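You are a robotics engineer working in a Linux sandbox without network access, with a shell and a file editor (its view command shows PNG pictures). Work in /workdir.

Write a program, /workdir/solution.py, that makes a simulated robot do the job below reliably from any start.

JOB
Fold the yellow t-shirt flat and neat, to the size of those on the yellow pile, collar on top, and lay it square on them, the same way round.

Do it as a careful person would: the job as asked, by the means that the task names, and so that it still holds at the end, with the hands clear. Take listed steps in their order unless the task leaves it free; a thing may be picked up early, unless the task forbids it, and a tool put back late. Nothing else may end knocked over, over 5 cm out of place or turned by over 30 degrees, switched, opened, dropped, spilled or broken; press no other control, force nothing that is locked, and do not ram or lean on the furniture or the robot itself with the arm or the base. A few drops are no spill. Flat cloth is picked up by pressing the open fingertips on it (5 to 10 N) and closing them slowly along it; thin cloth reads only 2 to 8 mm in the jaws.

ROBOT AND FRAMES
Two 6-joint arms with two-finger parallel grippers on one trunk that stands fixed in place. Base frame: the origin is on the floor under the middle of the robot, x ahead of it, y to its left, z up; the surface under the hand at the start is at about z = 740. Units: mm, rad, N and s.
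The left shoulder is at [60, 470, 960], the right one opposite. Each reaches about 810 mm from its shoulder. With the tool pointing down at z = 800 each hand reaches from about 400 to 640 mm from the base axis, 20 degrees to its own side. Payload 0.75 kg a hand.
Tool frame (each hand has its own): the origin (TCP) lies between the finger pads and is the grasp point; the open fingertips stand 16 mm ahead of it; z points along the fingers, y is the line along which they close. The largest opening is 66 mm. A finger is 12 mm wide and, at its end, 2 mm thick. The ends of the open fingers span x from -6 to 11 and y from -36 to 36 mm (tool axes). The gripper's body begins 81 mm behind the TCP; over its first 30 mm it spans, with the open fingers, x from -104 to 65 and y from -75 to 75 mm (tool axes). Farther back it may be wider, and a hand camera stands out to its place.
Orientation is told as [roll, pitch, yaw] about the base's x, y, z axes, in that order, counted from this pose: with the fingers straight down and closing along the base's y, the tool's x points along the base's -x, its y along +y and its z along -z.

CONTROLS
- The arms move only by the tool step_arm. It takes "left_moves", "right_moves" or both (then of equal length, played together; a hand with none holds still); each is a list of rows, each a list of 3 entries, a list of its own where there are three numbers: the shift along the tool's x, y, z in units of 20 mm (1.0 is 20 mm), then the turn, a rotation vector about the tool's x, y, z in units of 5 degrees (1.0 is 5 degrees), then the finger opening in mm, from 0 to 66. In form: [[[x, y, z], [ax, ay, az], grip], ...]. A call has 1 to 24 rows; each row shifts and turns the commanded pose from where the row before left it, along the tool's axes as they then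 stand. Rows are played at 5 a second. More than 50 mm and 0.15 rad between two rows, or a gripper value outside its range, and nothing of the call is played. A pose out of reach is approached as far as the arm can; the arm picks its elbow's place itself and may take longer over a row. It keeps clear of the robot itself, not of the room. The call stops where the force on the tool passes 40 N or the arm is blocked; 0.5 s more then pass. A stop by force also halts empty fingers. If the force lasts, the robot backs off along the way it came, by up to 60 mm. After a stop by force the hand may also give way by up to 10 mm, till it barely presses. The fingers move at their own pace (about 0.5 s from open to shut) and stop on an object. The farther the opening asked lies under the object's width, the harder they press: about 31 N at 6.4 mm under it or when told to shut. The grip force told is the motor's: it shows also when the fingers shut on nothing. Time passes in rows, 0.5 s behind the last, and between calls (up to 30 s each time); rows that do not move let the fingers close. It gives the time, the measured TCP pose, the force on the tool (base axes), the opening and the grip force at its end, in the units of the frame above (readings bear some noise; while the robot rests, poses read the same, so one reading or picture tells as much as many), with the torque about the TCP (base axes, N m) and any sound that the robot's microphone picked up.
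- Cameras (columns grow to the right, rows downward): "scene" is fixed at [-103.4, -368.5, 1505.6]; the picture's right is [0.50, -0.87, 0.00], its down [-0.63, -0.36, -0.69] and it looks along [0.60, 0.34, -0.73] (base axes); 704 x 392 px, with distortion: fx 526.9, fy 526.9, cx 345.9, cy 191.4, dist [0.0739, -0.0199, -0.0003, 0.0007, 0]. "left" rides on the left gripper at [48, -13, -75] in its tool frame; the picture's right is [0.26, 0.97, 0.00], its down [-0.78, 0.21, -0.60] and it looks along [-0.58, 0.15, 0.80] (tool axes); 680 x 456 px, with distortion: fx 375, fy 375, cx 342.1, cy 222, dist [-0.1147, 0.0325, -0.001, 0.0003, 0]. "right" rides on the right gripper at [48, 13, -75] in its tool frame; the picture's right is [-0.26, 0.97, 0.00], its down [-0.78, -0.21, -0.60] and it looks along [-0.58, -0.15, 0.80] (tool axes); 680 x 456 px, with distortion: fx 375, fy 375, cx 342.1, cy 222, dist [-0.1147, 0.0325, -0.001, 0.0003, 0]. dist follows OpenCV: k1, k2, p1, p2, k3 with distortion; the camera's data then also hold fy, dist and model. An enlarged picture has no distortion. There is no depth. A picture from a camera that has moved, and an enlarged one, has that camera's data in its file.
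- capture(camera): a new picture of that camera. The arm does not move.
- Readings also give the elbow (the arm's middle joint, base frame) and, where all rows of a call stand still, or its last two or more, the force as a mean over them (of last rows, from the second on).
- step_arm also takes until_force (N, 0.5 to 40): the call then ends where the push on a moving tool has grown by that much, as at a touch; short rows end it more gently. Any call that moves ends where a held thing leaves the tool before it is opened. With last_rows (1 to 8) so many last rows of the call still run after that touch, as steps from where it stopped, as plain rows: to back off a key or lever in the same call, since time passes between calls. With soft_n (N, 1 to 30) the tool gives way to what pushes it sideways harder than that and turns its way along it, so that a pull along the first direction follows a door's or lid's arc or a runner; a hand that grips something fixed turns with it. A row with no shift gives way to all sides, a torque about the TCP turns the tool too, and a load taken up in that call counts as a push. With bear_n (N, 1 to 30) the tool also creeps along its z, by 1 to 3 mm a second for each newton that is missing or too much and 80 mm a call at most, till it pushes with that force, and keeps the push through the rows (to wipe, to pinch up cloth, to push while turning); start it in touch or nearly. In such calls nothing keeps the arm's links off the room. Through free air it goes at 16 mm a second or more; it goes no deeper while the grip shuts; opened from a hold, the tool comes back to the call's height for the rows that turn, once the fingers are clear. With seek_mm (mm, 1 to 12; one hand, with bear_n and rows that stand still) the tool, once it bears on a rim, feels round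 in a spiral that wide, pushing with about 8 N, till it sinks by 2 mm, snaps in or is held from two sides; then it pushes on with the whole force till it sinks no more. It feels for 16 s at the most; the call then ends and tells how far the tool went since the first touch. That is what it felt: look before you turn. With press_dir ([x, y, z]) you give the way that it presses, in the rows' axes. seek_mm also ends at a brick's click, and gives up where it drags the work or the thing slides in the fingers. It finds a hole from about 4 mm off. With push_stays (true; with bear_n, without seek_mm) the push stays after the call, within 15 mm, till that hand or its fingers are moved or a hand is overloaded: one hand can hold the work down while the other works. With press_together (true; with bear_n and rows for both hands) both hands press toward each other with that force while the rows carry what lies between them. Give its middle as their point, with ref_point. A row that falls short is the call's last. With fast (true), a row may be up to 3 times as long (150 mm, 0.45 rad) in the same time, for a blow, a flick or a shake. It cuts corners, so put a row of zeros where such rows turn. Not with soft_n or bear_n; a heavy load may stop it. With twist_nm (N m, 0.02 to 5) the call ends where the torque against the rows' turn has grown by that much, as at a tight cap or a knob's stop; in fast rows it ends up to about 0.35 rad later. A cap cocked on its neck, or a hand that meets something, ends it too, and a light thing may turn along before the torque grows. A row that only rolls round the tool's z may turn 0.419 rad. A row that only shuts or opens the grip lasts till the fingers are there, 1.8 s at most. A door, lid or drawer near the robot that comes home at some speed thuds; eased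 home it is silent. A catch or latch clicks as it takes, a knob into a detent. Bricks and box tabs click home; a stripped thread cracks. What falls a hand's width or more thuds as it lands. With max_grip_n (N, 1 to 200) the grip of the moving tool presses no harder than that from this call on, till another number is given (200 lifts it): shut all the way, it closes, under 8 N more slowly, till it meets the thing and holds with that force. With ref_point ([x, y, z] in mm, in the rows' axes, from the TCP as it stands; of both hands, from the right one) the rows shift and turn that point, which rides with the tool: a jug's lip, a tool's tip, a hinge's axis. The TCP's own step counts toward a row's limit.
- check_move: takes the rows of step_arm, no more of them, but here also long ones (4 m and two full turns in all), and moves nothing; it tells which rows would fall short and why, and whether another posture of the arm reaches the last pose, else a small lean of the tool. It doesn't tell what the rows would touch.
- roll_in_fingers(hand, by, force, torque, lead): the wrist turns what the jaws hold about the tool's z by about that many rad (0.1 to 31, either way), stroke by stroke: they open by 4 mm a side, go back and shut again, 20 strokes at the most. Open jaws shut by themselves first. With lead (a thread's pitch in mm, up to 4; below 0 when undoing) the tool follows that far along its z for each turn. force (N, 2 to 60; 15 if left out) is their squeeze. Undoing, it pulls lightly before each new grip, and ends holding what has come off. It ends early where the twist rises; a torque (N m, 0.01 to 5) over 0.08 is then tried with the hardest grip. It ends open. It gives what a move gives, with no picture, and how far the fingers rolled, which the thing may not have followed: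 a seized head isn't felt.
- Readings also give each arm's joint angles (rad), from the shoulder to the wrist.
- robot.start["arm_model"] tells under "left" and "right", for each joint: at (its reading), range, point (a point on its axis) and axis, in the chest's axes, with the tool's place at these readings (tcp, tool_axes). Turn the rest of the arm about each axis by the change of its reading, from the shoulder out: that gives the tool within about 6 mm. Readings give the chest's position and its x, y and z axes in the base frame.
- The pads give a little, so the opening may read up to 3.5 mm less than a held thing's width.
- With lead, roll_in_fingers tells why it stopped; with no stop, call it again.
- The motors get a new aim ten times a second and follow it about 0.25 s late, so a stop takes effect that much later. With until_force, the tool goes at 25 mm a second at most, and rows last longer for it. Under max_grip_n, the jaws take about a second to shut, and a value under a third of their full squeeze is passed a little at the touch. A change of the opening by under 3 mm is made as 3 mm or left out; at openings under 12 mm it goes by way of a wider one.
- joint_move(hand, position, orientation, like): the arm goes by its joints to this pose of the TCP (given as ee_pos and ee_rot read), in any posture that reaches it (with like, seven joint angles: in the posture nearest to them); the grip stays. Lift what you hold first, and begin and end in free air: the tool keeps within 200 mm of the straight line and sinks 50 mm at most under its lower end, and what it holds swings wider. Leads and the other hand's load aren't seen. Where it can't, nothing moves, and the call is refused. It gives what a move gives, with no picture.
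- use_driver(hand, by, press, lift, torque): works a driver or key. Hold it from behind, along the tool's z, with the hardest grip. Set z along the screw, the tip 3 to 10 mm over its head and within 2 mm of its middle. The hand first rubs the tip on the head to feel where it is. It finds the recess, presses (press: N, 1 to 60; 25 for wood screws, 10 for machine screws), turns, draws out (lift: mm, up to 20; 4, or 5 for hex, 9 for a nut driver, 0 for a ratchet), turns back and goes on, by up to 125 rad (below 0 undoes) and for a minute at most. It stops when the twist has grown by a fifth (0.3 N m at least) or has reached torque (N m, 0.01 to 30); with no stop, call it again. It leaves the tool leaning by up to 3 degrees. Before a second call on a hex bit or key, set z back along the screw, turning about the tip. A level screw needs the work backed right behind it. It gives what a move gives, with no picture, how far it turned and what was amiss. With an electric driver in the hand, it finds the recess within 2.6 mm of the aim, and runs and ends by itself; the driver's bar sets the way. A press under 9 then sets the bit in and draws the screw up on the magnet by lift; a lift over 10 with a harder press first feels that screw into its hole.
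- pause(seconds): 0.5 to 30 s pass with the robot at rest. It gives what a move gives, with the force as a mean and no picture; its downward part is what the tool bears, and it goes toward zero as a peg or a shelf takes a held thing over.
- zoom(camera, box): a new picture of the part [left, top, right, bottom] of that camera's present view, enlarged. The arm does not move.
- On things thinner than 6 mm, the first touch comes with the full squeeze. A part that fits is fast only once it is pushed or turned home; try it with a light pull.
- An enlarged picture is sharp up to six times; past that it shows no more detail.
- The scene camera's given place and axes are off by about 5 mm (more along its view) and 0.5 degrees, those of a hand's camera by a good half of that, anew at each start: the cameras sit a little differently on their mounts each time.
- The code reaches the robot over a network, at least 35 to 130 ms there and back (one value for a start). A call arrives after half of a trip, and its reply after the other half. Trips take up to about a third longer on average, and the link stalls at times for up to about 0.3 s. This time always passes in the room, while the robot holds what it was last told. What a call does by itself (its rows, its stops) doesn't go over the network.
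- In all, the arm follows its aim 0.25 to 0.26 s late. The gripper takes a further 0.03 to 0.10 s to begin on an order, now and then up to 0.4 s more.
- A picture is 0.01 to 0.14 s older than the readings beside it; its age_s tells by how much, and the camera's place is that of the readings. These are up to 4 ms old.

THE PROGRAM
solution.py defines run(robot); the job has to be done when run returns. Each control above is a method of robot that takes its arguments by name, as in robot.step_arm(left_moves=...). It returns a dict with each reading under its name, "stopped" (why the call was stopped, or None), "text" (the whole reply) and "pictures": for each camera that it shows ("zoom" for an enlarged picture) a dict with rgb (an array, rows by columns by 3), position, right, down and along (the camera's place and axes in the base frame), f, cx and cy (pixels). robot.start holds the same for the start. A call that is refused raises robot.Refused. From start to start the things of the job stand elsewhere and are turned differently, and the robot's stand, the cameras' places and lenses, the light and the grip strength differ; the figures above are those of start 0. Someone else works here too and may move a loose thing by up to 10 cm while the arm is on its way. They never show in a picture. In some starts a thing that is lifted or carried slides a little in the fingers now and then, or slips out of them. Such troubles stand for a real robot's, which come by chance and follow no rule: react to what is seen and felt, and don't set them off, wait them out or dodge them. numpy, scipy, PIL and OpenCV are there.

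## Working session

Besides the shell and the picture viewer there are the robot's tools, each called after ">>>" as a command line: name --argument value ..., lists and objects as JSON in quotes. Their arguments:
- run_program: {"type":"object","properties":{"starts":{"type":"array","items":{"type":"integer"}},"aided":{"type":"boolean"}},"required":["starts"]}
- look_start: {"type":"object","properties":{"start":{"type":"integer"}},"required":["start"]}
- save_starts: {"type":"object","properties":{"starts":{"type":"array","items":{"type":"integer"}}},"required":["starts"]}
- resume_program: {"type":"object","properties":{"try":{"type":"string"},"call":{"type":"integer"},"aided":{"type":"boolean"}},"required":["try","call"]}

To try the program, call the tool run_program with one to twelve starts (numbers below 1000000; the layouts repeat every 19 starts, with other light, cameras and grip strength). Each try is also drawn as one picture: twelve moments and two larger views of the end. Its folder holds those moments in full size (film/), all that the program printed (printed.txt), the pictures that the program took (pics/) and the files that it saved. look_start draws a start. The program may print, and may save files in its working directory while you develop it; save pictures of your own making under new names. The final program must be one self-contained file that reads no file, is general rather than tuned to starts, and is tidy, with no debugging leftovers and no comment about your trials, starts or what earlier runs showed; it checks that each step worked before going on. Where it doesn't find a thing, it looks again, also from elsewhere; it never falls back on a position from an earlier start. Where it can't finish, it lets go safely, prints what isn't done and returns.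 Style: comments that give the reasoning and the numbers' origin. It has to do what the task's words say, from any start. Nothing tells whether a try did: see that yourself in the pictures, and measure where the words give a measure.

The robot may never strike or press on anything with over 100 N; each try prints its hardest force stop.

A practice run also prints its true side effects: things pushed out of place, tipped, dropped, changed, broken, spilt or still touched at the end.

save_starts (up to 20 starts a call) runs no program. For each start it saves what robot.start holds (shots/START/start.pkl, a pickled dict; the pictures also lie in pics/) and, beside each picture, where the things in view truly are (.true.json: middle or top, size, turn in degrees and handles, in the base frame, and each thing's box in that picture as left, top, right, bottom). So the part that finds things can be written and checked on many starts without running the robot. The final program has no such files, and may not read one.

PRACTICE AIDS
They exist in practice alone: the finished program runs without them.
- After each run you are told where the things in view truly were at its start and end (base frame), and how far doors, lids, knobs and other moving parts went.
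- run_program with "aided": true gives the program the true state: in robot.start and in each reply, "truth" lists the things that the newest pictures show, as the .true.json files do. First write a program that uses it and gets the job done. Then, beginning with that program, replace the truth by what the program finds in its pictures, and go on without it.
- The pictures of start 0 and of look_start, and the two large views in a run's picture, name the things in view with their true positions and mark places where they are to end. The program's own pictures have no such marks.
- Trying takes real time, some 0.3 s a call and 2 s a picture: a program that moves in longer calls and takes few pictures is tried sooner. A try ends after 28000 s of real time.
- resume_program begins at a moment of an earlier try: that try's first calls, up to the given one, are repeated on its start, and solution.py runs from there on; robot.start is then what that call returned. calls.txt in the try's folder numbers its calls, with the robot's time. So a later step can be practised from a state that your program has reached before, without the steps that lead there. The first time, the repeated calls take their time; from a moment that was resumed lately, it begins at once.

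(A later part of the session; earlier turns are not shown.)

View /workdir/pics/a.jpg

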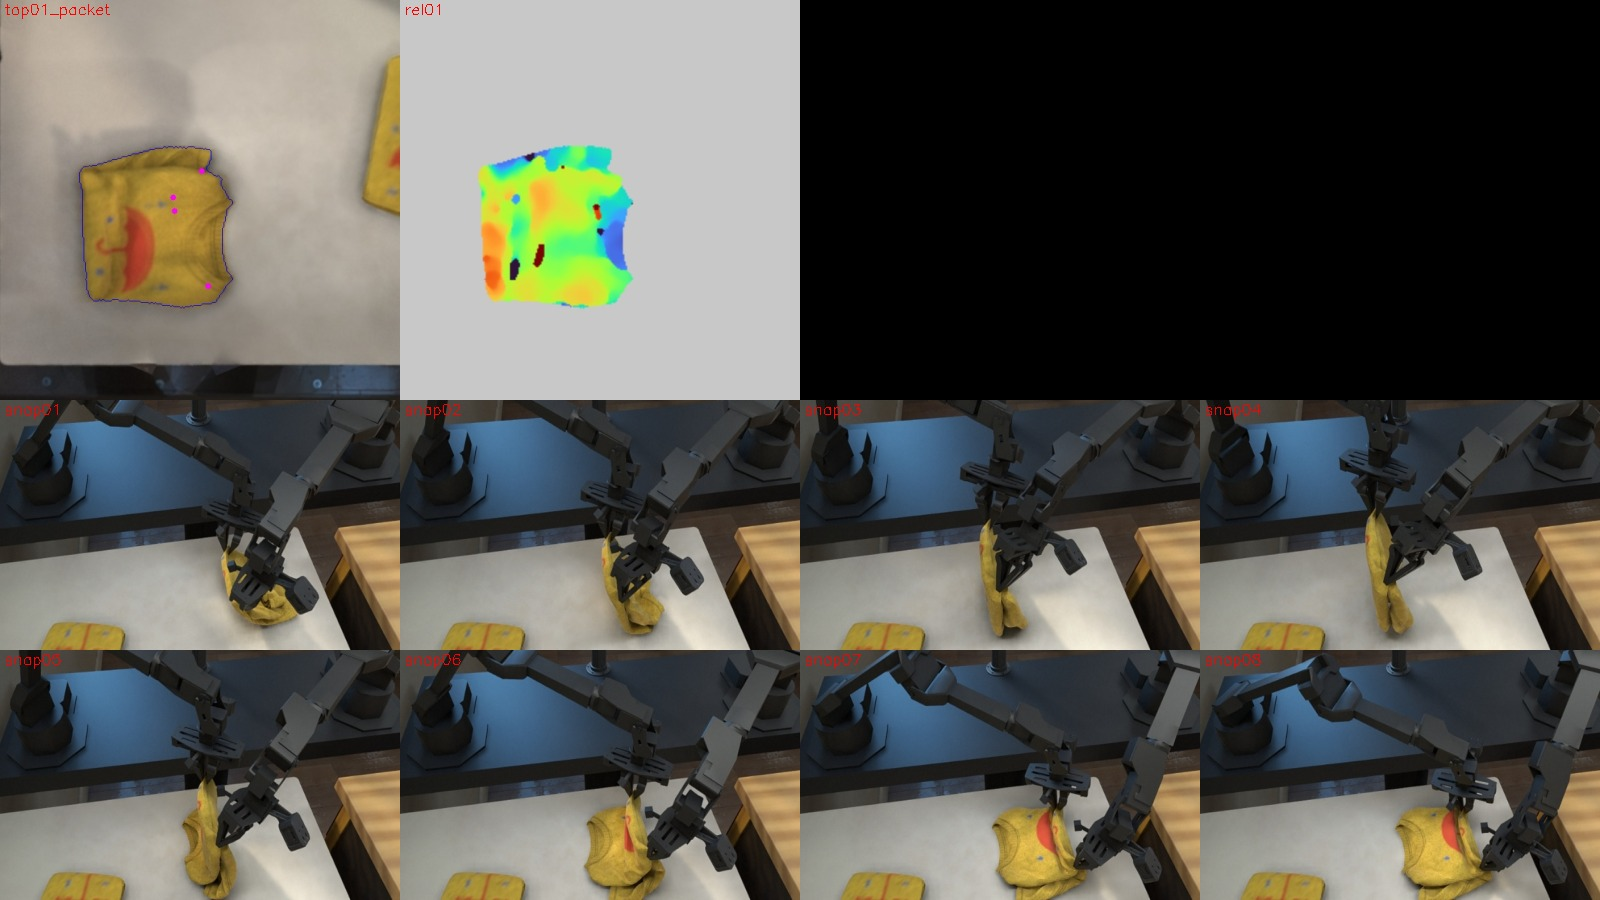

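```bash
cd /workdir; ls; ls src dev runs; wc -l src/* dev/*.py; cat src/a_motion.py
```

```text
dev
mk.sh
old
pics
runs
shots
solution.py
src
start0
dev:
cal1.py
common.py
dbg.py
e1.py
e2.py
e3.py
f1.py
f2.py
fake.py
g1.py
g2.py
g3.py
g4.py
g5.py
lib0.py
m0.pkl
m3.pkl
m6.pkl
off.py
sheet.py
show.py
st.py
state.py
tops.py
vis.py
which.py

runs:
002_start1
003_start0
004_start0
005_start0
005_start11
005_start16
005_start4
006_start0
006_start1
006_start11
006_start12
006_start15
006_start2
006_start3
006_start4
006_start5
006_start6
006_start7
006_start9
007_start0
007_start12
007_start14
007_start16
007_start4
007_start7
008_start0
008_start1
008_start12
008_start13
008_start14
008_start15
008_start2
008_start3
008_start4
008_start5
008_start6
008_start7
009_start7
010_start7
011_start7
012_start0
012_start1
012_start12
012_start13
012_start14
012_start15
012_start2
012_start3
012_start4
012_start5
012_start6
012_start7
013_start5
014_start5
015_start5
016_start5
017_start5
018_start5
019_start5
020_start5
021_start5
022_start5

src:
a_motion.py
b_camera.py
c_top.py
d_shirt.py
e_work.py
  394 src/a_motion.py
  173 src/b_camera.py
   81 src/c_top.py
   93 src/d_shirt.py
  106 src/e_work.py
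   85 dev/cal1.py
   38 dev/common.py
   82 dev/dbg.py
   86 dev/e1.py
   41 dev/e2.py
   90 dev/e3.py
   19 dev/f1.py
   23 dev/f2.py
   44 dev/fake.py
   20 dev/g1.py
   17 dev/g2.py
   24 dev/g3.py
   10 dev/g4.py
    9 dev/g5.py
   77 dev/lib0.py
   10 dev/off.py
   12 dev/sheet.py
   17 dev/show.py
    5 dev/st.py
    9 dev/state.py
   18 dev/tops.py
   33 dev/vis.py
    4 dev/which.py
 1620 total
import itertools
from dataclasses import dataclass

import cv2
import numpy as np
from scipy import ndimage
from scipy.optimize import least_squares, minimize
from scipy.spatial import cKDTree
from scipy.spatial.transform import Rotation

HANDS = ("left", "right")
TABLE_Z = 740.0   # the work surface, from the task
TIP = 16.0        # the fingertips stand this far ahead of the TCP
OPEN = 66.0
AHEAD, LEFT, UP = np.eye(3)
DOWN = np.diag([-1.0, 1.0, -1.0])   # tool axes at roll = pitch = yaw = 0


class GiveUp(Exception):
    """The job cannot be finished; the message says what is not done."""


class Interrupted(Exception):
    """A step failed in a way that a new look may mend."""


class Unreachable(Interrupted):
    """No safe way was found for a move; nothing of it has been played."""


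# ---------------------------------------------------------------- geometry

def length(v):
    return np.linalg.norm(v, axis=-1)


def unit(v):
    v = np.asarray(v, float)
    return v / np.maximum(length(v), 1e-9)[..., None]


def heading(v):
    return np.arctan2(v[..., 1], v[..., 0])


def direction(angle):
    return np.stack([np.cos(angle), np.sin(angle)], -1)


def across(v):
    """The plane vector v, turned a quarter to the left."""
    return np.stack([-v[..., 1], v[..., 0]], -1)


def wrap(angle, period=2 * np.pi):
    return (angle + period / 2) % period - period / 2


def above(xy, height):
    return np.array([xy[0], xy[1], TABLE_Z + height])


def turn(rotvecs):
    rotvecs = np.asarray(rotvecs, float)
    return Rotation.from_rotvec(rotvecs.reshape(-1, 3)).as_matrix().reshape(rotvecs.shape + (3,))


def about(axis, angles):
    return turn(np.multiply.outer(angles, axis))


def rotvec(matrix):
    return Rotation.from_matrix(matrix).as_rotvec()


def tool_axes(yaw, lean=0.0, tilt=0.0):
    """Fingers down, then swung toward the yaw (lean) and to its left (tilt).

    Leaning keeps the closing line level; tilting does not.
    """
    swing = np.multiply.outer(tilt, AHEAD) - np.multiply.outer(lean, LEFT)
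    return about(UP, yaw) @ turn(swing) @ DOWN


def between(first, second, share):
    return (first[0] + share * (second[0] - first[0]),
            first[1] @ turn(share * rotvec(first[1].T @ second[1])))


# -------------------------------------------------------------------- arms

class Arm:
    """One arm. A pose is (point between the fingertips, tool axes).

    The six angles are base yaw, upper arm's pitch from the vertical, elbow
    bend, forearm roll, wrist bend and tool roll. The true angles are the
    motors' angles plus `offset`, which the calibration finds. The methods
    take whole arrays of poses as well.
    """

    # The joint ranges of arm_model in these angles, less a margin for sag.
    # Elbow and wrist stay bent, so they never pass through a singularity.
    LOW = np.array([-2.0, -1.0, 0.38, -2.9, 0.25, -2.95])
    HIGH = np.array([2.0, 1.38, 2.7, 2.9, 2.14, 2.95])

    # Balls that cover the hand, as (x, y, z from the fingertips, radius):
    # fingers, both ends of their rail, motor, camera, palm and wrist.
    HAND_BALLS = np.array([(0, 0, -45, 28), (0, 50, -112, 36), (0, -50, -112, 36), (-80, 0, -115, 40),
                           (48, 0, -95, 22), (0, 0, -165, 38), (0, 0, -216, 38)], float)
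    FOREARM_BALLS = np.array([0.17, 0.35, 0.55, 0.77, 1.0])   # from wrist to elbow
    RADII = np.r_[HAND_BALLS[:, 3], np.full(len(FOREARM_BALLS), 33)]

    def __init__(self, name, start):
        model = start["arm_model"][name]
        points = np.array(model["point"] + [model["tcp"]]) + start["chest position"]
        shoulder, elbow, wrist, tcp = points[[1, 3, 5, 7]]
        self.name = name
        self.side = np.sign(shoulder[1])
        self.shoulder = shoulder
        self.upper = length(elbow - shoulder)
        self.fore = length(wrist - elbow)
        self.hand = length(tcp - wrist) + TIP
        self.offset = np.zeros(6)
        self.mount = np.zeros(6)   # the camera's turn and shift on the tool
        self.grip = OPEN
        self.read(start)
        self.sent = self.motors    # the pose that the next row starts from
        # High up before its own shoulder, the hand is out of the other's way.
        self.rest = (above((370, 400 * self.side), 420), tool_axes(-0.2 * self.side, 0.3))

    def read(self, reply):
        axes = Rotation.from_euler("xyz", reply[self.name + "_ee_rot"]).as_matrix() @ DOWN
        self.motors = (np.array(reply[self.name + "_ee_pos"]) + TIP * axes[:, 2], axes)
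        self.force = np.array(reply[self.name + "_force"])
        self.width = reply[self.name + "_gripper_width"]

    def angles(self, pose):
        tip, axes = pose
        wrist = tip - self.hand * axes[..., 2] - self.shoulder
        a, b, c = self.upper, self.fore, length(wrist)
        bend = np.pi - np.arccos(np.clip((a * a + b * b - c * c) / (2 * a * b), -1, 1))
        pitch = np.arccos(wrist[..., 2] / c) - np.arccos(np.clip((a * a + c * c - b * b) / (2 * a * c), -1, 1))
        forearm = about(UP, heading(wrist)) @ about(LEFT, pitch + bend - np.pi / 2)
        m = forearm.swapaxes(-1, -2) @ (axes[..., ::-1] * [1, 1, -1])
        return np.stack([heading(wrist), pitch, bend, np.arctan2(m[..., 1, 0], -m[..., 2, 0]),
                         np.arccos(np.clip(m[..., 0, 0], -1, 1)), np.arctan2(m[..., 0, 1], m[..., 0, 2])], -1)

    def elbow(self, q):
        return self.shoulder + self.upper * (about(UP, q[..., 0]) @ about(LEFT, q[..., 1]))[..., 2]

    def pose(self, q):
        forearm = about(UP, q[..., 0]) @ about(LEFT, q[..., 1] + q[..., 2] - np.pi / 2)
        m = forearm @ about(AHEAD, q[..., 3]) @ about(LEFT, q[..., 4]) @ about(AHEAD, q[..., 5])
        return self.elbow(q) + self.fore * forearm[..., 0] + self.hand * m[..., 0], m[..., ::-1] * [-1, 1, 1]

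    def to_true(self, pose):
        return self.pose(self.angles(pose) + self.offset)

    def to_motors(self, pose):
        """The pose to command; one that would lock the elbow straight is drawn in."""
        tip, axes = pose
        wrist = tip - self.hand * axes[:, 2] - self.shoulder
        excess = max(length(wrist) - (self.upper + self.fore) * np.cos(0.3 / 2), 0)
        return self.pose(self.angles((tip - excess * unit(wrist), axes)) - self.offset)

    def allows(self, q, margin=0.0):
        q = q - self.offset
        return np.all((q > self.LOW + margin) & (q < self.HIGH - margin), axis=-1)

    def reaches(self, pose):
        return self.allows(self.angles(pose))

    def balls(self, q):
        tip, axes = self.pose(q)
        hand = tip[..., None, :] + self.HAND_BALLS[:, :3] @ axes.swapaxes(-1, -2)
        wrist = hand[..., -1:, :]
        forearm = wrist + self.FOREARM_BALLS[:, None] * (self.elbow(q)[..., None, :] - wrist)
        return np.concatenate([hand, forearm], -2)

    @property
    def aim(self):
        return self.to_true(self.sent)

    @property
    def actual(self):
        return self.to_true(self.motors)

    @property
    def holds(self):
        # Empty jaws shut to 0; the thinnest cloth reads about 2 mm.
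        return self.grip == 0 and self.width > 0.6


def gap(balls, others):
    """The least distance between the surfaces of two arms."""
    centres = length(balls[..., :, None, :] - others[..., None, :, :])
    return (centres - Arm.RADII[:, None] - Arm.RADII).min(axis=(-1, -2))


@dataclass
class Room:
    """The table's edges. Until they are seen, only high moves are made."""

    near: float = 200.0
    left: float = 180.0
    right: float = -580.0

    def clearance(self, balls):
        x, y, z = np.moveaxis(balls, -1, 0)
        height = z - TABLE_Z
        table = height.copy()
        table[..., 0] = np.inf   # the fingers may touch it
        # A bench 140 mm higher begins just beyond the left edge, a wall beyond
        # the right one; the robot's own base plate ends at x = 170, 100 mm up.
        bench = np.hypot(np.maximum(self.left + 15 - y, 0), np.maximum(height - 145, 0))
        plate = np.hypot(np.maximum(x - 170, 0), np.maximum(height - 100, 0))
        return (np.minimum.reduce([table, bench, plate, y - self.right]) - Arm.RADII).min(axis=-1)


@dataclass
class Station:
    """A place on the way of held cloth."""

    tips: list               # (x, y, height over the table) for each holding hand
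    twist: float = 0.0       # the cloth's turn about the vertical since the pinch
    lean: tuple = (0, 0)     # where the fingers should swing from the vertical, rad
    care: float = 0.1        # how much that lean matters
    step: float = 45.0       # mm a row on the way here


class Motion:
    """Plans moves clear of the room and of the other arm, and plays them."""

    MARGIN = 10.0   # mm; an arm comes to rest up to a centimetre off its command
    SWINGS = np.radians([(lean, tilt) for lean in range(-90, 91, 10) for tilt in range(-90, 91, 10)
                         if np.hypot(lean, tilt) < 95])

    def __init__(self, robot):
        self.robot = robot
        self.room = Room()
        self.arms = [Arm(name, robot.start) for name in HANDS]

    def other(self, arm):
        return self.arms[arm is self.arms[0]]

    def play(self, rows, fast=False):
        """Play rows of {arm: (true pose, opening)}; an arm left out holds still."""
        moves = {arm: [] for arm in self.arms}
        for row in rows:
            goals = {arm: arm.to_motors(row[arm][0]) if arm in row else arm.sent for arm in self.arms}
            steps = {arm: (tip - arm.sent[0] - TIP * (axes - arm.sent[1])[:, 2], rotvec(arm.sent[1].T @ axes))
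                     for arm, (tip, axes) in goals.items()}
            # A row may take 50 mm and 0.15 rad, a fast one three times that.
            size = max(max(length(shift) / 49.5, length(twist) / 0.148) for shift, twist in steps.values())
            count = max(1, int(np.ceil(size / (3 if fast else 1))))
            for arm, (shift, twist) in steps.items():
                arm.grip = float(row[arm][1]) if arm in row else arm.grip
                for i in range(count):
                    axes = arm.sent[1] @ turn(twist * i / count)
                    moves[arm].append([(axes.T @ shift / count / 20).tolist(),
                                       (np.degrees(twist) / count / 5).tolist(), arm.grip])
                arm.sent = goals[arm]
        for i in range(0, len(moves[self.arms[0]]), 24):
            self.call({arm.name + "_moves": moves[arm][i:i + 24] for arm in self.arms}, fast)

    def call(self, moves, fast):
        try:
            reply = self.robot.step_arm(fast=fast, **moves)
            trouble = reply["stopped"] or ("out of reach" in reply["text"] and "a pose was out of reach")
        except self.robot.Refused as refusal:
            reply, trouble = self.robot.pause(seconds=0.5), str(refusal)
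        for arm in self.arms:
            arm.read(reply)
            if trouble:   # the remaining rows were not played: go on from where the arms are
                arm.sent = arm.motors
        if trouble:
            raise Interrupted(trouble)

    @staticmethod
    def line(starts, goals, grip, step=45.0, fast=False):
        """Rows along straight lines between poses, about `step` mm each."""
        count = max(max(length(goals[arm][0] - starts[arm][0]) / step,
                        length(rotvec(starts[arm][1].T @ goals[arm][1])) / (0.3 if fast else 0.13))
                    for arm in goals)
        shares = np.linspace(0, 1, max(1, int(np.ceil(count - 0.05))) + 1)[1:]
        return [{arm: (between(starts[arm], goals[arm], share), grip) for arm in goals} for share in shares]

    def swing(self, goals, grips=None):
        """Move empty hands through free air, by way of their rest if need be."""
        now = {arm: arm.angles(arm.aim) for arm in self.arms}
        end = {**now, **{arm: arm.angles(pose) for arm, pose in goals.items()}}
        rest = {arm: arm.angles(arm.rest) for arm in self.arms}
        routes = [[now, end]]
        routes += [[now, {**now, arm: end[arm]}, end] for arm in self.arms]
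        routes += [[now, {**now, arm: rest[arm]}, {**end, arm: rest[arm]}, end] for arm in self.arms]
        routes += [[now, rest, end]]
        for route in routes:
            legs = [self.joint_path(a, b) for a, b in zip(route, route[1:])]
            paths = {arm: np.concatenate([[now[arm]]] + [leg[arm] for leg in legs]) for arm in self.arms}
            left, right = (arm.balls(paths[arm]) for arm in self.arms)
            room = np.minimum.reduce([gap(left, right), self.room.clearance(left), self.room.clearance(right)])
            # Fast rows cut corners, so they get twice the margin where their ends allow it.
            if room.min() >= min(2 * self.MARGIN, room[0] - 2, room[-1] - 2):
                rows = [{arm: (arm.pose(paths[arm][i]), (grips or {}).get(arm, arm.grip)) for arm in self.arms}
                        for i in range(1, len(room))]
                return self.play(rows + [{}], fast=True)
        raise Unreachable("no free way for the hands")

    @staticmethod
    def joint_path(first, last):
        """Joint angles row by row, with the fingertips kept from dipping."""
        pace = np.array([0.14, 0.14, 0.18, 0.3, 0.25, 0.35])   # rad a row; slower where heavy
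        count = max(2, int(np.ceil(max(np.max(np.abs(last[arm] - first[arm]) / pace) for arm in first))))
        paths = {}
        for arm in first:
            q = np.linspace(first[arm], last[arm], count + 1)
            tips, axes = arm.pose(q)
            tips[:, 2] = np.maximum(tips[:, 2], min(tips[0, 2], tips[-1, 2]))
            raised = arm.angles((tips, axes))
            paths[arm] = np.where(arm.allows(raised)[:, None], raised, q)[1:]
        return paths

    def plan(self, arms, closings, stations):
        """Poses of the holding hands at each station; the first is the pinch.

        The hands are planned one after the other, each keeping clear of what
        is known of the other one, and then once more with both known.
        """
        tips = np.array([station.tips for station in stations], float) + TABLE_Z * UP
        balls = {arm: np.tile(arm.balls(arm.angles(arm.rest)), (len(stations), 1, 1)) for arm in self.arms}
        for i, arm in enumerate(arms):   # to begin with, a hand is a column over its fingers
            balls[arm] = tips[:, i, None] + np.linspace(45, 170, len(Arm.RADII))[:, None] * UP
        plans, costs = {}, {}
        for i, arm in (list(enumerate(arms)) * 2)[:2 * len(arms) - 1]:
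            costs[arm], plans[arm] = self.plan_hand(arm, tips[:, i], closings[i], stations, balls[self.other(arm)])
            balls[arm] = arm.balls(plans[arm])
        return [{arm: arm.pose(plans[arm][i]) for arm in arms} for i in range(len(stations))], sum(costs.values())

    def plan_hand(self, arm, tips, closing, stations, others):
        """The cheapest joint angles along the stations, by dynamic programming.

        What costs: closing off the wanted line, leaning off the wanted way,
        and joint travel. The yaw follows the cloth, so as not to wring it.
        """
        twists = np.array([station.twist for station in stations])
        wishes = np.array([station.lean for station in stations], float)
        cares = np.array([station.care for station in stations])
        best = (np.inf, None)
        for off, flip in itertools.product(np.radians([0, 15, -15, 30, -30, 45, -45, 65, -65, 90]), (0, np.pi)):
            if 3 * off ** 2 >= best[0]:
                break
            yaws = heading(closing) + np.pi / 2 + flip + off + twists
            axes = about(UP, yaws)[:, None] @ tool_axes(0.0, *self.SWINGS.T)
            q = arm.angles((tips[:, None], axes))
            free = arm.allows(q, 0.03)
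            # Both fingers must meet the cloth, and there must be reach left to press.
            free[0] &= (self.SWINGS[:, 1] == 0) & (np.abs(self.SWINGS[:, 0]) < 0.9)
            free[0] &= arm.reaches((tips[0] - 12 * UP, axes[0])) & arm.reaches((tips[0] + 80 * UP, axes[0]))
            if not free.any(axis=1).all():
                continue
            balls = arm.balls(q[free])
            free[free] = np.minimum(self.room.clearance(balls), gap(balls, others[np.nonzero(free)[0]])) > self.MARGIN
            ahead = direction(yaws)[:, None]
            swings = self.SWINGS[:, :1] * ahead + self.SWINGS[:, 1:] * across(ahead)
            cost = np.where(free, cares[:, None] * length(swings - wishes[:, None]) ** 2, np.inf)
            total, back = cost[0] + 3 * off ** 2, []
            for i in range(1, len(stations)):
                travel = length(q[i][:, None] - q[i - 1])
                span = max(length(tips[i] - tips[i - 1]), 30) / 100
                options = total + np.where(travel < 1.3, 0.2 * travel ** 2 / span, np.inf)
                back.append(options.argmin(axis=1))
                total = options.min(axis=1) + cost[i]
            if total.min() < best[0]:
                choice = [total.argmin()]
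                for links in reversed(back):
                    choice.insert(0, links[choice[0]])
                best = (total.min(), q[np.arange(len(stations)), choice])
        if best[1] is None:
            raise Unreachable(f"the {arm.name} hand cannot follow the cloth's way")
        return best


def subdivide(stations, spacing=70.0):
    """Stations close enough that straight moves between them stay in reach."""
    dense = stations[:1]
    for a, b in zip(stations, stations[1:]):
        first, last = np.array(a.tips, float), np.array(b.tips, float)
        count = int(np.ceil(max(length(last - first).max() / max(2 * b.step, spacing), abs(b.twist - a.twist) / 0.4)))
        for share in np.arange(1, count) / max(count, 1):
            lean = (1 - share) * np.array(a.lean) + share * np.array(b.lean)
            dense.append(Station(first + share * (last - first), a.twist + share * (b.twist - a.twist),
                                 lean, min(a.care, b.care), b.step))
        dense.append(b)
    return dense
```

```bash
cd /workdir; cat src/b_camera.py src/c_top.py
```

```text
# ----------------------------------------------------------------- cameras

class View:
    """A picture, with its lens and the place that it was taken from."""

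    def __init__(self, picture, arm=None):
        self.rgb = np.ascontiguousarray(picture["rgb"], np.uint8)
        self.lens = np.array([[picture["f"], 0, picture["cx"]],
                              [0, picture.get("fy", picture["f"]), picture["cy"]], [0, 0, 1]])
        self.dist = np.array(picture.get("dist", np.zeros(5)), float)
        self.position = np.array(picture["position"], float)
        self.axes = np.column_stack([picture["right"], picture["down"], picture["along"]])
        self.arm = arm
        if arm:
            tip, axes = arm.motors
            self.angles = arm.angles(arm.motors)
            self.on_tool = (axes.T @ (self.position - tip), axes.T @ self.axes)
            self.correct()

    def correct(self):
        """Place a hand camera by its arm's present calibration."""
        arm = self.arm
        tip, axes = arm.pose(self.angles + arm.offset)
        self.position = tip + axes @ (self.on_tool[0] + arm.mount[3:])
        self.axes = axes @ turn(arm.mount[:3]) @ self.on_tool[1]

    def pixels(self, points):
        local = ((points - self.position) @ self.axes).astype(np.float32)
        depth = np.maximum(local[..., 2], 1)
        x, y = np.clip(local[..., 0] / depth, -3, 3), np.clip(local[..., 1] / depth, -3, 3)
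        k1, k2, p1, p2, k3 = self.dist.tolist()
        r2 = x * x + y * y
        gain = 1 + r2 * (k1 + r2 * (k2 + r2 * k3))
        bent = np.stack([x * gain + 2 * p1 * x * y + p2 * (r2 + 2 * x * x),
                         y * gain + 2 * p2 * x * y + p1 * (r2 + 2 * y * y)], -1)
        bent[r2 > 2] = 9   # far outside the picture the lens formula folds back
        return (bent * self.lens.diagonal()[:2] + self.lens[:2, 2]).astype(np.float32)

    def sample(self, image, points):
        """The values of an image of this view where a grid of points shows."""
        return cv2.remap(image, self.pixels(points), None, cv2.INTER_LINEAR)

    def colours(self):
        """Masks of the yellow cloth, of its red print and of the bare table."""
        smooth = cv2.GaussianBlur(self.rgb, (0, 0), 0.8).astype(np.float32)
        _, sat, val = cv2.split(cv2.cvtColor(smooth, cv2.COLOR_RGB2HSV))
        # The table is the bright grey thing in view: it gives the white balance.
        grey = sat < max(0.3, np.percentile(sat, 5) + 0.01)
        white = np.median(smooth[grey & (val >= np.percentile(val[grey], 75))], axis=0)
        hue, sat, val = cv2.split(cv2.cvtColor(smooth / np.maximum(white, 1), cv2.COLOR_RGB2HSV))
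        yellow = (hue > 39) & (hue < 66) & (sat > 0.42) & (val > 0.2)   # wood lies below hue 39
        red = ((hue < 22) | (hue > 345)) & (sat > 0.5) & (val > 0.35)
        return yellow, red, (sat < 0.25) & (val > 0.6)

    def weave(self):
        """The cloth's fine pattern at an even contrast, stacked on its mask."""
        yellow, red, _ = self.colours()
        mask = cv2.morphologyEx(np.float32(yellow | red), cv2.MORPH_CLOSE, np.ones((9, 9)))
        mask = cv2.erode(mask, np.ones((3, 3)))

        def blur(image, sigma):
            return cv2.GaussianBlur(image * mask, (0, 0), sigma) / (cv2.GaussianBlur(mask, (0, 0), sigma) + 1e-6)

        light = np.log(np.float32(self.rgb[..., :2]).mean(2) + 5)
        detail = blur(light, 0.7) - blur(light, 2.5)
        return np.dstack([mask * detail / np.sqrt(blur(detail ** 2, 2.5) + 1e-6), mask])


def grid(low, high, cell, z):
    """Points of a level plane; rows run along x and columns along y."""
    x, y = np.meshgrid(np.arange(low[0], high[0], cell), np.arange(low[1], high[1], cell), indexing="ij")
    return np.stack([x, y, np.full(x.shape, z)], -1).astype(float)


def camera_pose(arm, eye, target, yaw):
    """The pose whose camera sees the target between the open fingers.

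    The camera is at eye, or as much nearer to the shoulder as reach demands.
    """
    lens = np.array([48, -13 * arm.side, -75 - TIP])   # from the task's camera data
    sight = unit([-0.55, 0.15 * arm.side, 0.82])
    rough = tool_axes(yaw, -0.6)
    for retreat in range(0, 240, 10):
        place = eye + retreat * unit(arm.shoulder - eye)
        now, wanted = rough @ sight, unit(target - place)
        axes = about(unit(np.cross(now, wanted)), np.arccos(np.clip(now @ wanted, -1, 1))) @ rough
        if arm.allows(arm.angles((place - axes @ lens, axes)), 0.03):
            return place - axes @ lens, axes
    return None


def cloth_features(view):
    """SIFT features of the cloth's weave and print, and the rays to them.

    They are found in a top view, which makes far-apart views look alike.
    """
    points = grid((150, -660), (720, 240), 1.0, TABLE_Z + 35)
    yellow, red, _ = view.colours()
    mask = cv2.morphologyEx(view.sample(np.uint8(yellow | red), points), cv2.MORPH_CLOSE, np.ones((15, 15)))
    sift = cv2.SIFT_create(1200, contrastThreshold=0.005)
    keys, descriptors = sift.detectAndCompute(view.sample(view.rgb, points)[..., 1],
                                              cv2.erode(mask, np.ones((7, 7))))
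    places = points[0, 0] + np.array([(k.pt[1], k.pt[0], 0) for k in keys]).reshape(-1, 3)
    rays = (places - view.position) @ view.axes
    return places[:, :2], descriptors, rays / np.linalg.norm(rays, axis=1, keepdims=True)


def match_views(views):
    """Rows of (view i, view j, ray in i, ray in j) for features seen twice."""
    features = [cloth_features(view) for view in views]
    matches = []
    for (i, a), (j, b) in itertools.combinations(enumerate(features), 2):
        if min(len(a[0]), len(b[0])) < 10:
            continue
        pairs = np.array([(m.queryIdx, m.trainIdx) for m, second in cv2.BFMatcher().knnMatch(a[1], b[1], 2)
                          if m.distance < 0.72 * second.distance])
        if len(pairs) < 8:
            continue
        _, agree = cv2.estimateAffine2D(a[0][pairs[:, 0]], b[0][pairs[:, 1]], ransacReprojThreshold=6)
        pairs = pairs[agree.ravel() > 0]
        if len(pairs) >= 8:
            matches += [(i, j, a[2][m], b[2][n]) for m, n in pairs[::1 + len(pairs) // 25]]
    return matches


def fit_offsets(arms, views):
    """Set the joint offsets so that rays to the same feature meet.

    Returns the share of features whose rays then meet within 1.5 pixels.
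    """
    matches = match_views(views)
    if sum(views[i].arm is not views[j].arm for i, j, _, _ in matches) < 30:
        return 0.0
    first, second, rays1, rays2 = (np.array(column) for column in zip(*matches))
    # Expected sizes: the wrist bears the task's 2 to 6 degrees, the long links
    # only its "some millimetres"; a camera's mount is off 0.3 degrees and 3 mm.
    spread = np.r_[np.radians([1, 0.5, 0.5, 3, 3, 3, 0.25, 0.25, 0.25]), 2, 2, 2]

    def misses(x):
        for arm, values in zip(arms, x.reshape(2, -1) * spread):
            arm.offset, arm.mount = values[:6], values[6:]
        for view in views:
            view.correct()
        eyes, axes = np.array([v.position for v in views]), np.array([v.axes for v in views])
        u = np.einsum("nij,nj->ni", axes[first], rays1)
        v = np.einsum("nij,nj->ni", axes[second], rays2)
        base = eyes[second] - eyes[first]
        scale = np.sqrt((np.cross(base, u) ** 2 + np.cross(base, v) ** 2).sum(1)) + 1e-6
        return views[0].lens[0, 0] * (np.cross(u, v) * base).sum(1) / scale

    def residuals(x, knee):
        r = misses(x)   # beyond the knee, false matches count less and less
        return np.r_[0.5 * r / (1 + (r / knee) ** 2) ** 0.3, x]

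    x = np.zeros(2 * len(spread))
    for knee in (10, 1):
        x = least_squares(residuals, x, args=(knee,), max_nfev=12).x
    return np.mean(np.abs(misses(x)) < 1.5)


def calibration_poses(arm, target):
    """Views of the target that between them work every joint of the arm."""
    # The camera's place from the target (ahead, to the arm's side, up) and
    # the hand's yaw from the arm's own heading.
    stations = [(-20, 170, 300, 0), (80, 130, 260, 70), (0, 20, 330, 120), (-40, 60, 450, 95),
                (60, 30, 250, 10), (100, 200, 330, -60), (-50, 40, 260, -80), (30, 100, 480, -135)]
    poses = []
    for ahead, aside, up, yaw in stations:
        eye = target + [ahead, aside * arm.side, up]
        eye[:2] = np.clip(eye[:2], (300, -330), (560, 250))   # clear of the trunk and the walls
        poses.append(camera_pose(arm, eye, target, heading(eye - arm.shoulder) + arm.side * np.radians(yaw)))
    return [pose for pose in poses if pose]

# ---------------------------------------------------------------- top view

CELL = 2.0                             # mm; about the hand cameras' resolution
MAP_LOW = np.array([80.0, -740.0])     # the map spans all that the arms reach
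MAP_HIGH = np.array([860.0, 340.0])


def to_cells(xy):
    """Base-frame points as (column, row) of the map."""
    return ((np.asarray(xy) - MAP_LOW) / CELL)[..., ::-1]


def to_mm(cells):
    return np.asarray(cells, float)[..., ::-1] * CELL + MAP_LOW


def disc(radius):
    size = 2 * int(round(radius / CELL)) + 1
    return cv2.getStructuringElement(cv2.MORPH_ELLIPSE, (size, size))


def places(mask):
    return np.argwhere(mask) * CELL + MAP_LOW


def outline(mask):
    contours, _ = cv2.findContours(np.uint8(mask), cv2.RETR_EXTERNAL, cv2.CHAIN_APPROX_NONE)
    return to_mm(max(contours, key=cv2.contourArea)[:, 0])


def pieces(mask, least_area):
    """The connected parts of a mask, the largest first."""
    labels, count = ndimage.label(mask)
    areas = np.bincount(labels.ravel(), minlength=count + 1) * CELL ** 2
    return [labels == i for i in np.argsort(-areas) if i and areas[i] >= least_area]


class TopView:
    """Several views merged on a level plane."""

    def __init__(self, views, height=3.0):
        self.views = views
        points = grid(MAP_LOW, MAP_HIGH, CELL, TABLE_Z + height)
        votes = sum(np.float32(view.sample(np.float32(np.dstack(view.colours())), points) > 0.5)
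                    for view in views)
        yellow, red, table = votes.transpose(2, 0, 1)
        # Raised cloth hides table behind it, so one sight of bare table decides.
        cloth = cv2.morphologyEx(np.uint8((yellow + red > 0) & (table == 0)), cv2.MORPH_CLOSE, disc(4))
        self.cloth = cv2.morphologyEx(np.uint8(ndimage.binary_fill_holes(cloth)), cv2.MORPH_OPEN, disc(2)) > 0
        self.red = self.cloth & (red > yellow)
        self.table = table > 0


    def table_edges(self):
        """The table's near x and left y, from where it ends in the picture."""
        surface = pieces(cv2.morphologyEx(np.uint8(self.table | self.cloth), cv2.MORPH_OPEN, disc(6)), 0)[0]
        x, y = places(surface).T
        near = [x[y == column].min() for column in np.arange(-200, 121, 20) if np.any(y == column)]
        left = [y[x == row].max() for row in np.arange(340, 641, 20) if np.any(x == row)]
        return np.median(near), np.percentile(left, 20)

    def relief(self, mask):
        """Heights of the cloth: at each cell, where the views' weave agrees best."""
        rows, columns = ndimage.find_objects(cv2.dilate(np.uint8(mask), disc(10)))[0]
        points = grid(MAP_LOW, MAP_HIGH, CELL, TABLE_Z)[rows, columns]
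        weaves = [view.weave() for view in self.views]
        levels, scores = np.arange(-15.0, 100.0, 3.0), []
        for level in levels:
            seen = np.array([view.sample(weave, points + level * UP) for view, weave in zip(self.views, weaves)])
            pairs = cv2.GaussianBlur(seen.sum(0) ** 2 - (seen ** 2).sum(0), (0, 0), 3)
            scores.append(pairs[..., 0] / (pairs[..., 1] + 0.5))
        scores = np.array(scores)
        peak = np.clip(scores.argmax(0), 1, len(levels) - 2)
        below, top, over = (np.take_along_axis(scores, peak[None] + i, 0)[0] for i in (-1, 0, 1))
        fine = np.clip((over - below) / (2 * np.maximum(2 * top - below - over, 1e-6)), -1, 1)
        # Cells without a clear match take the height of the nearest that has one.
        nearest = ndimage.distance_transform_edt(top < 0.17, return_distances=False, return_indices=True)
        heights = np.zeros(mask.shape, np.float32)
        heights[rows, columns] = ndimage.median_filter((levels[peak] + 3 * fine)[tuple(nearest)], 7)
        return heights * mask
```

```bash
cd /workdir; cat src/d_shirt.py src/e_work.py
```

```text
# --------------------------------------------------------------- the shirt

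# The shirt lying flat, measured in top views, in mm from the middle of its
# hem: (toward the collar, to one side).
HEM = (0, 155)
ARMPIT = (250, 153)
CUFF = (243, 188)
SLEEVE = (322, 238)
SHOULDER = (390, 122)
NECK = (427, 53)
PRINT = (283, 0)      # the middle of the red print on its front
PRINT_AREA = 3950.0
HALF_SHAPE = np.array([(0, 0), HEM, ARMPIT, CUFF, SLEEVE, SHOULDER, (412, 68), NECK, (413, 25), (412, 0)], float)
SHAPE = np.concatenate([HALF_SHAPE, HALF_SHAPE[-2:0:-1] * (1, -1)])
FLAT_AREA = cv2.contourArea(np.float32(SHAPE))


def shape_kernel(angle, cell, radius):
    """Weights that reward cloth ending on the flat shape's edge and punish cloth beyond it."""
    up = direction(angle)
    corners = (SHAPE - PRINT) @ np.array([up, across(up)]) / cell + radius
    inside = cv2.fillPoly(np.zeros((2 * radius + 1,) * 2, np.float32), [np.int32(corners[:, ::-1] * 16)], 1, shift=4)
    wide = cv2.GaussianBlur(inside, (0, 0), 16 / cell)
    return cv2.GaussianBlur(inside, (0, 0), 7 / cell) - wide + 0.1 * np.minimum(4 * wide, 1)


class Shirt:
    """The shirt as it lies, with the flat shape fitted to its outline."""

    def __init__(self, top, mask):
        self.top = top
        self.mask = mask
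        self.points = places(mask)
        self.edge = outline(mask)
        self.centre = self.points.mean(0)
        self.area = len(self.points) * CELL ** 2
        self.red = places(top.red & mask)
        self.print_share = len(self.red) * CELL ** 2 / PRINT_AREA
        self.heights = top.relief(mask)
        self.fit()

    def fit(self):
        """Try every turn and place. Folds only take cloth inside the flat shape."""
        shrink, radius = 3, 64
        cell = shrink * CELL
        small = cv2.blur(np.float32(self.mask), (shrink, shrink))[::shrink, ::shrink]
        spots = grid(MAP_LOW, MAP_HIGH, cell, 0)[..., :2]
        bonus = 0
        if self.print_share > 0.3:
            bonus = 20 * self.print_share * np.exp(-(length(spots - self.red.mean(0)) / 40) ** 2)
        angles = np.radians(np.arange(0, 360, 3))
        scores = np.array([cv2.filter2D(small, -1, shape_kernel(angle, cell, radius),
                                        borderType=cv2.BORDER_CONSTANT) + bonus for angle in angles])
        angle, row, column = np.unravel_index(scores.argmax(), scores.shape)
        self.up = direction(angles[angle])
        self.axes = np.array([self.up, across(self.up)])
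        self.origin = spots[row, column] - PRINT @ self.axes

    def place(self, point, side=1):
        return self.origin + np.multiply(point, (1, side)) @ self.axes

    def agreement(self, line, side):
        """The share of a line of the flat shape that runs along the outline."""
        points = np.concatenate([np.linspace(a, b, int(length(np.subtract(b, a)) / 8))
                                 for a, b in zip(line, line[1:])])
        return np.mean(cKDTree(self.edge).query(self.place(points, side))[0] < 18)

    def openness(self, side):
        """How surely the hem corner and the shoulder of one side lie in place, 0 to 1."""
        return min(self.agreement([(0, 70), HEM, (230, 153)], side),
                   self.agreement([(356, 180), SHOULDER, NECK], side))

    def local(self, points):
        return (points - self.origin) @ self.axes.T

    def corner(self, point, side, outward, within=45):
        """The outline's outermost point near a point of the flat shape."""
        distances = length(self.edge - self.place(point, side))
        near = self.edge[distances < max(within, distances.min() + 15)]
        return near[np.argmax(near @ (np.multiply(outward, (1, side)) @ self.axes))]

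    def rim(self, start, outward, inset=0.0):
        """Where the line from start leaves the cloth for good, less an inset."""
        offsets = self.points - start
        on_line = np.abs(offsets @ across(outward)) < 5
        if not on_line.any():
            raise Interrupted("the shirt does not lie as expected")
        return start + ((offsets[on_line] @ outward).max() - inset) * outward

    def height_at(self, spot):
        return np.median(self.heights[self.mask][np.argsort(length(self.points - spot))[:150]])


# ------------------------------------------------------------------ skills

@dataclass
class Grab:
    """Where a hand pinches the cloth, and the line along which it closes."""

    spot: np.ndarray
    closing: np.ndarray
    opening: float = 34.0
    height: float = 0.0   # of the firm ground under the cloth, over the table


class Worker:
    """What the robot can do: look, calibrate itself and move cloth."""

    def __init__(self, robot):
        self.robot = robot
        self.motion = Motion(robot)
        self.room = self.motion.room
        self.arms = self.left, self.right = self.motion.arms

    def view(self, arm):
        return View(self.robot.capture(camera=arm.name)["pictures"][arm.name], arm)

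    def views_from(self, stops):
        """Pictures straight down; each stop maps arms to their camera's (x, y, height)."""
        views = []
        for stop in stops:
            self.motion.swing({arm: camera_pose(arm, above((x, y), height), above((x, y - 15 * arm.side), 0),
                                                np.pi + 0.25 * arm.side)
                               for arm, (x, y, height) in stop.items()}, dict.fromkeys(stop, OPEN))
            views += [self.view(arm) for arm in stop]
        return views

    def look(self):
        """Four views of the table's middle, so that the fingers hide nothing."""
        return TopView(self.views_from([{arm: (x, y * arm.side - 30, 520) for arm in self.arms}
                                        for x, y in ((500, 125), (400, 190))]))

    def calibrate(self, target, views):
        """Find how far the joints truly stand from their readings."""
        views = list(views)
        for arm in self.arms:
            for pose in calibration_poses(arm, target):
                self.motion.swing({arm: pose, self.motion.other(arm): self.motion.other(arm).rest})
                views.append(self.view(arm))
        return fit_offsets(self.arms, views)

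    def plan(self, arms, grabs, way):
        start = [Station([(*grab.spot, grab.height + lift) for grab in grabs], care=care, step=15)
                 for lift, care in ((0, 0.6), (15, 0.1))]
        stations = subdivide(start + way)
        poses, cost = self.motion.plan(arms, [grab.closing for grab in grabs], stations)
        return stations, poses, cost

    def move_cloth(self, arms, grabs, way):
        """Pinch, carry along the way's stations and let go at the last."""
        stations, poses, _ = self.plan(arms, grabs, way)
        rows = [row for first, last, station in zip(poses[1:], poses[2:], stations[2:])
                for row in self.motion.line(first, last, 0, station.step, fast=station.step > 50)]
        try:
            self.pinch(poses[0], {arm: grab.opening for arm, grab in zip(arms, grabs)})
            self.motion.play(self.motion.line(poses[0], poses[1], 0, 8))
            self.check_hold(arms, "missed")
            self.motion.play(rows, fast=any(station.step > 50 for station in stations))
            self.check_hold(arms, "lost")
        finally:
            self.let_go(arms)

    @staticmethod
    def check_hold(arms, verb):
        for arm in arms:
            if not arm.holds:
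                raise Interrupted(f"the {arm.name} hand {verb} the cloth")

    def pinch(self, poses, openings):
        motion = self.motion
        trim = dict.fromkeys(poses, 0)

        def row(height, share=1.0):
            return {arm: ((tip + trim[arm] + height * UP, axes), share * openings[arm])
                    for arm, (tip, axes) in poses.items()}

        motion.swing({arm: row(80)[arm][0] if arm in poses else arm.rest for arm in self.arms}, openings)
        motion.play([row(50), row(25)])
        trim = {arm: arm.aim[0] - arm.actual[0] for arm in poses}   # what friction holds back
        friction = {arm: arm.force[2] for arm in poses}
        motion.play([row(12), row(4), row(0)])
        for _ in range(5):   # the task asks for 5 to 10 N
            light = [arm for arm in poses if arm.force[2] - friction[arm] < 5]
            if not light:
                break
            trim.update({arm: trim[arm] - 2.5 * UP for arm in light})
            motion.play([row(0)])
        # Close in six slow steps. A row that stood quite still would wait for the fingers.
        motion.play([row(-1.0 * (i % 2), 1 - i / 6) for i in range(1, 7)] + [row(1, 0), row(2, 0)])

    def let_go(self, arms):
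        """Open a little and draw the fingers out of the cloth along themselves."""
        def row(back, up, opening):
            return {arm: ((arm.aim[0] - back * arm.aim[1][:, 2] + up * UP, arm.aim[1]), opening) for arm in arms}

        self.motion.play([row(0, 2, 22), row(0, 4, 22), row(0, 6, 22), row(12, 10, 22), row(25, 20, 30),
                          row(30, 55, 30), row(35, 80, 30)])
```

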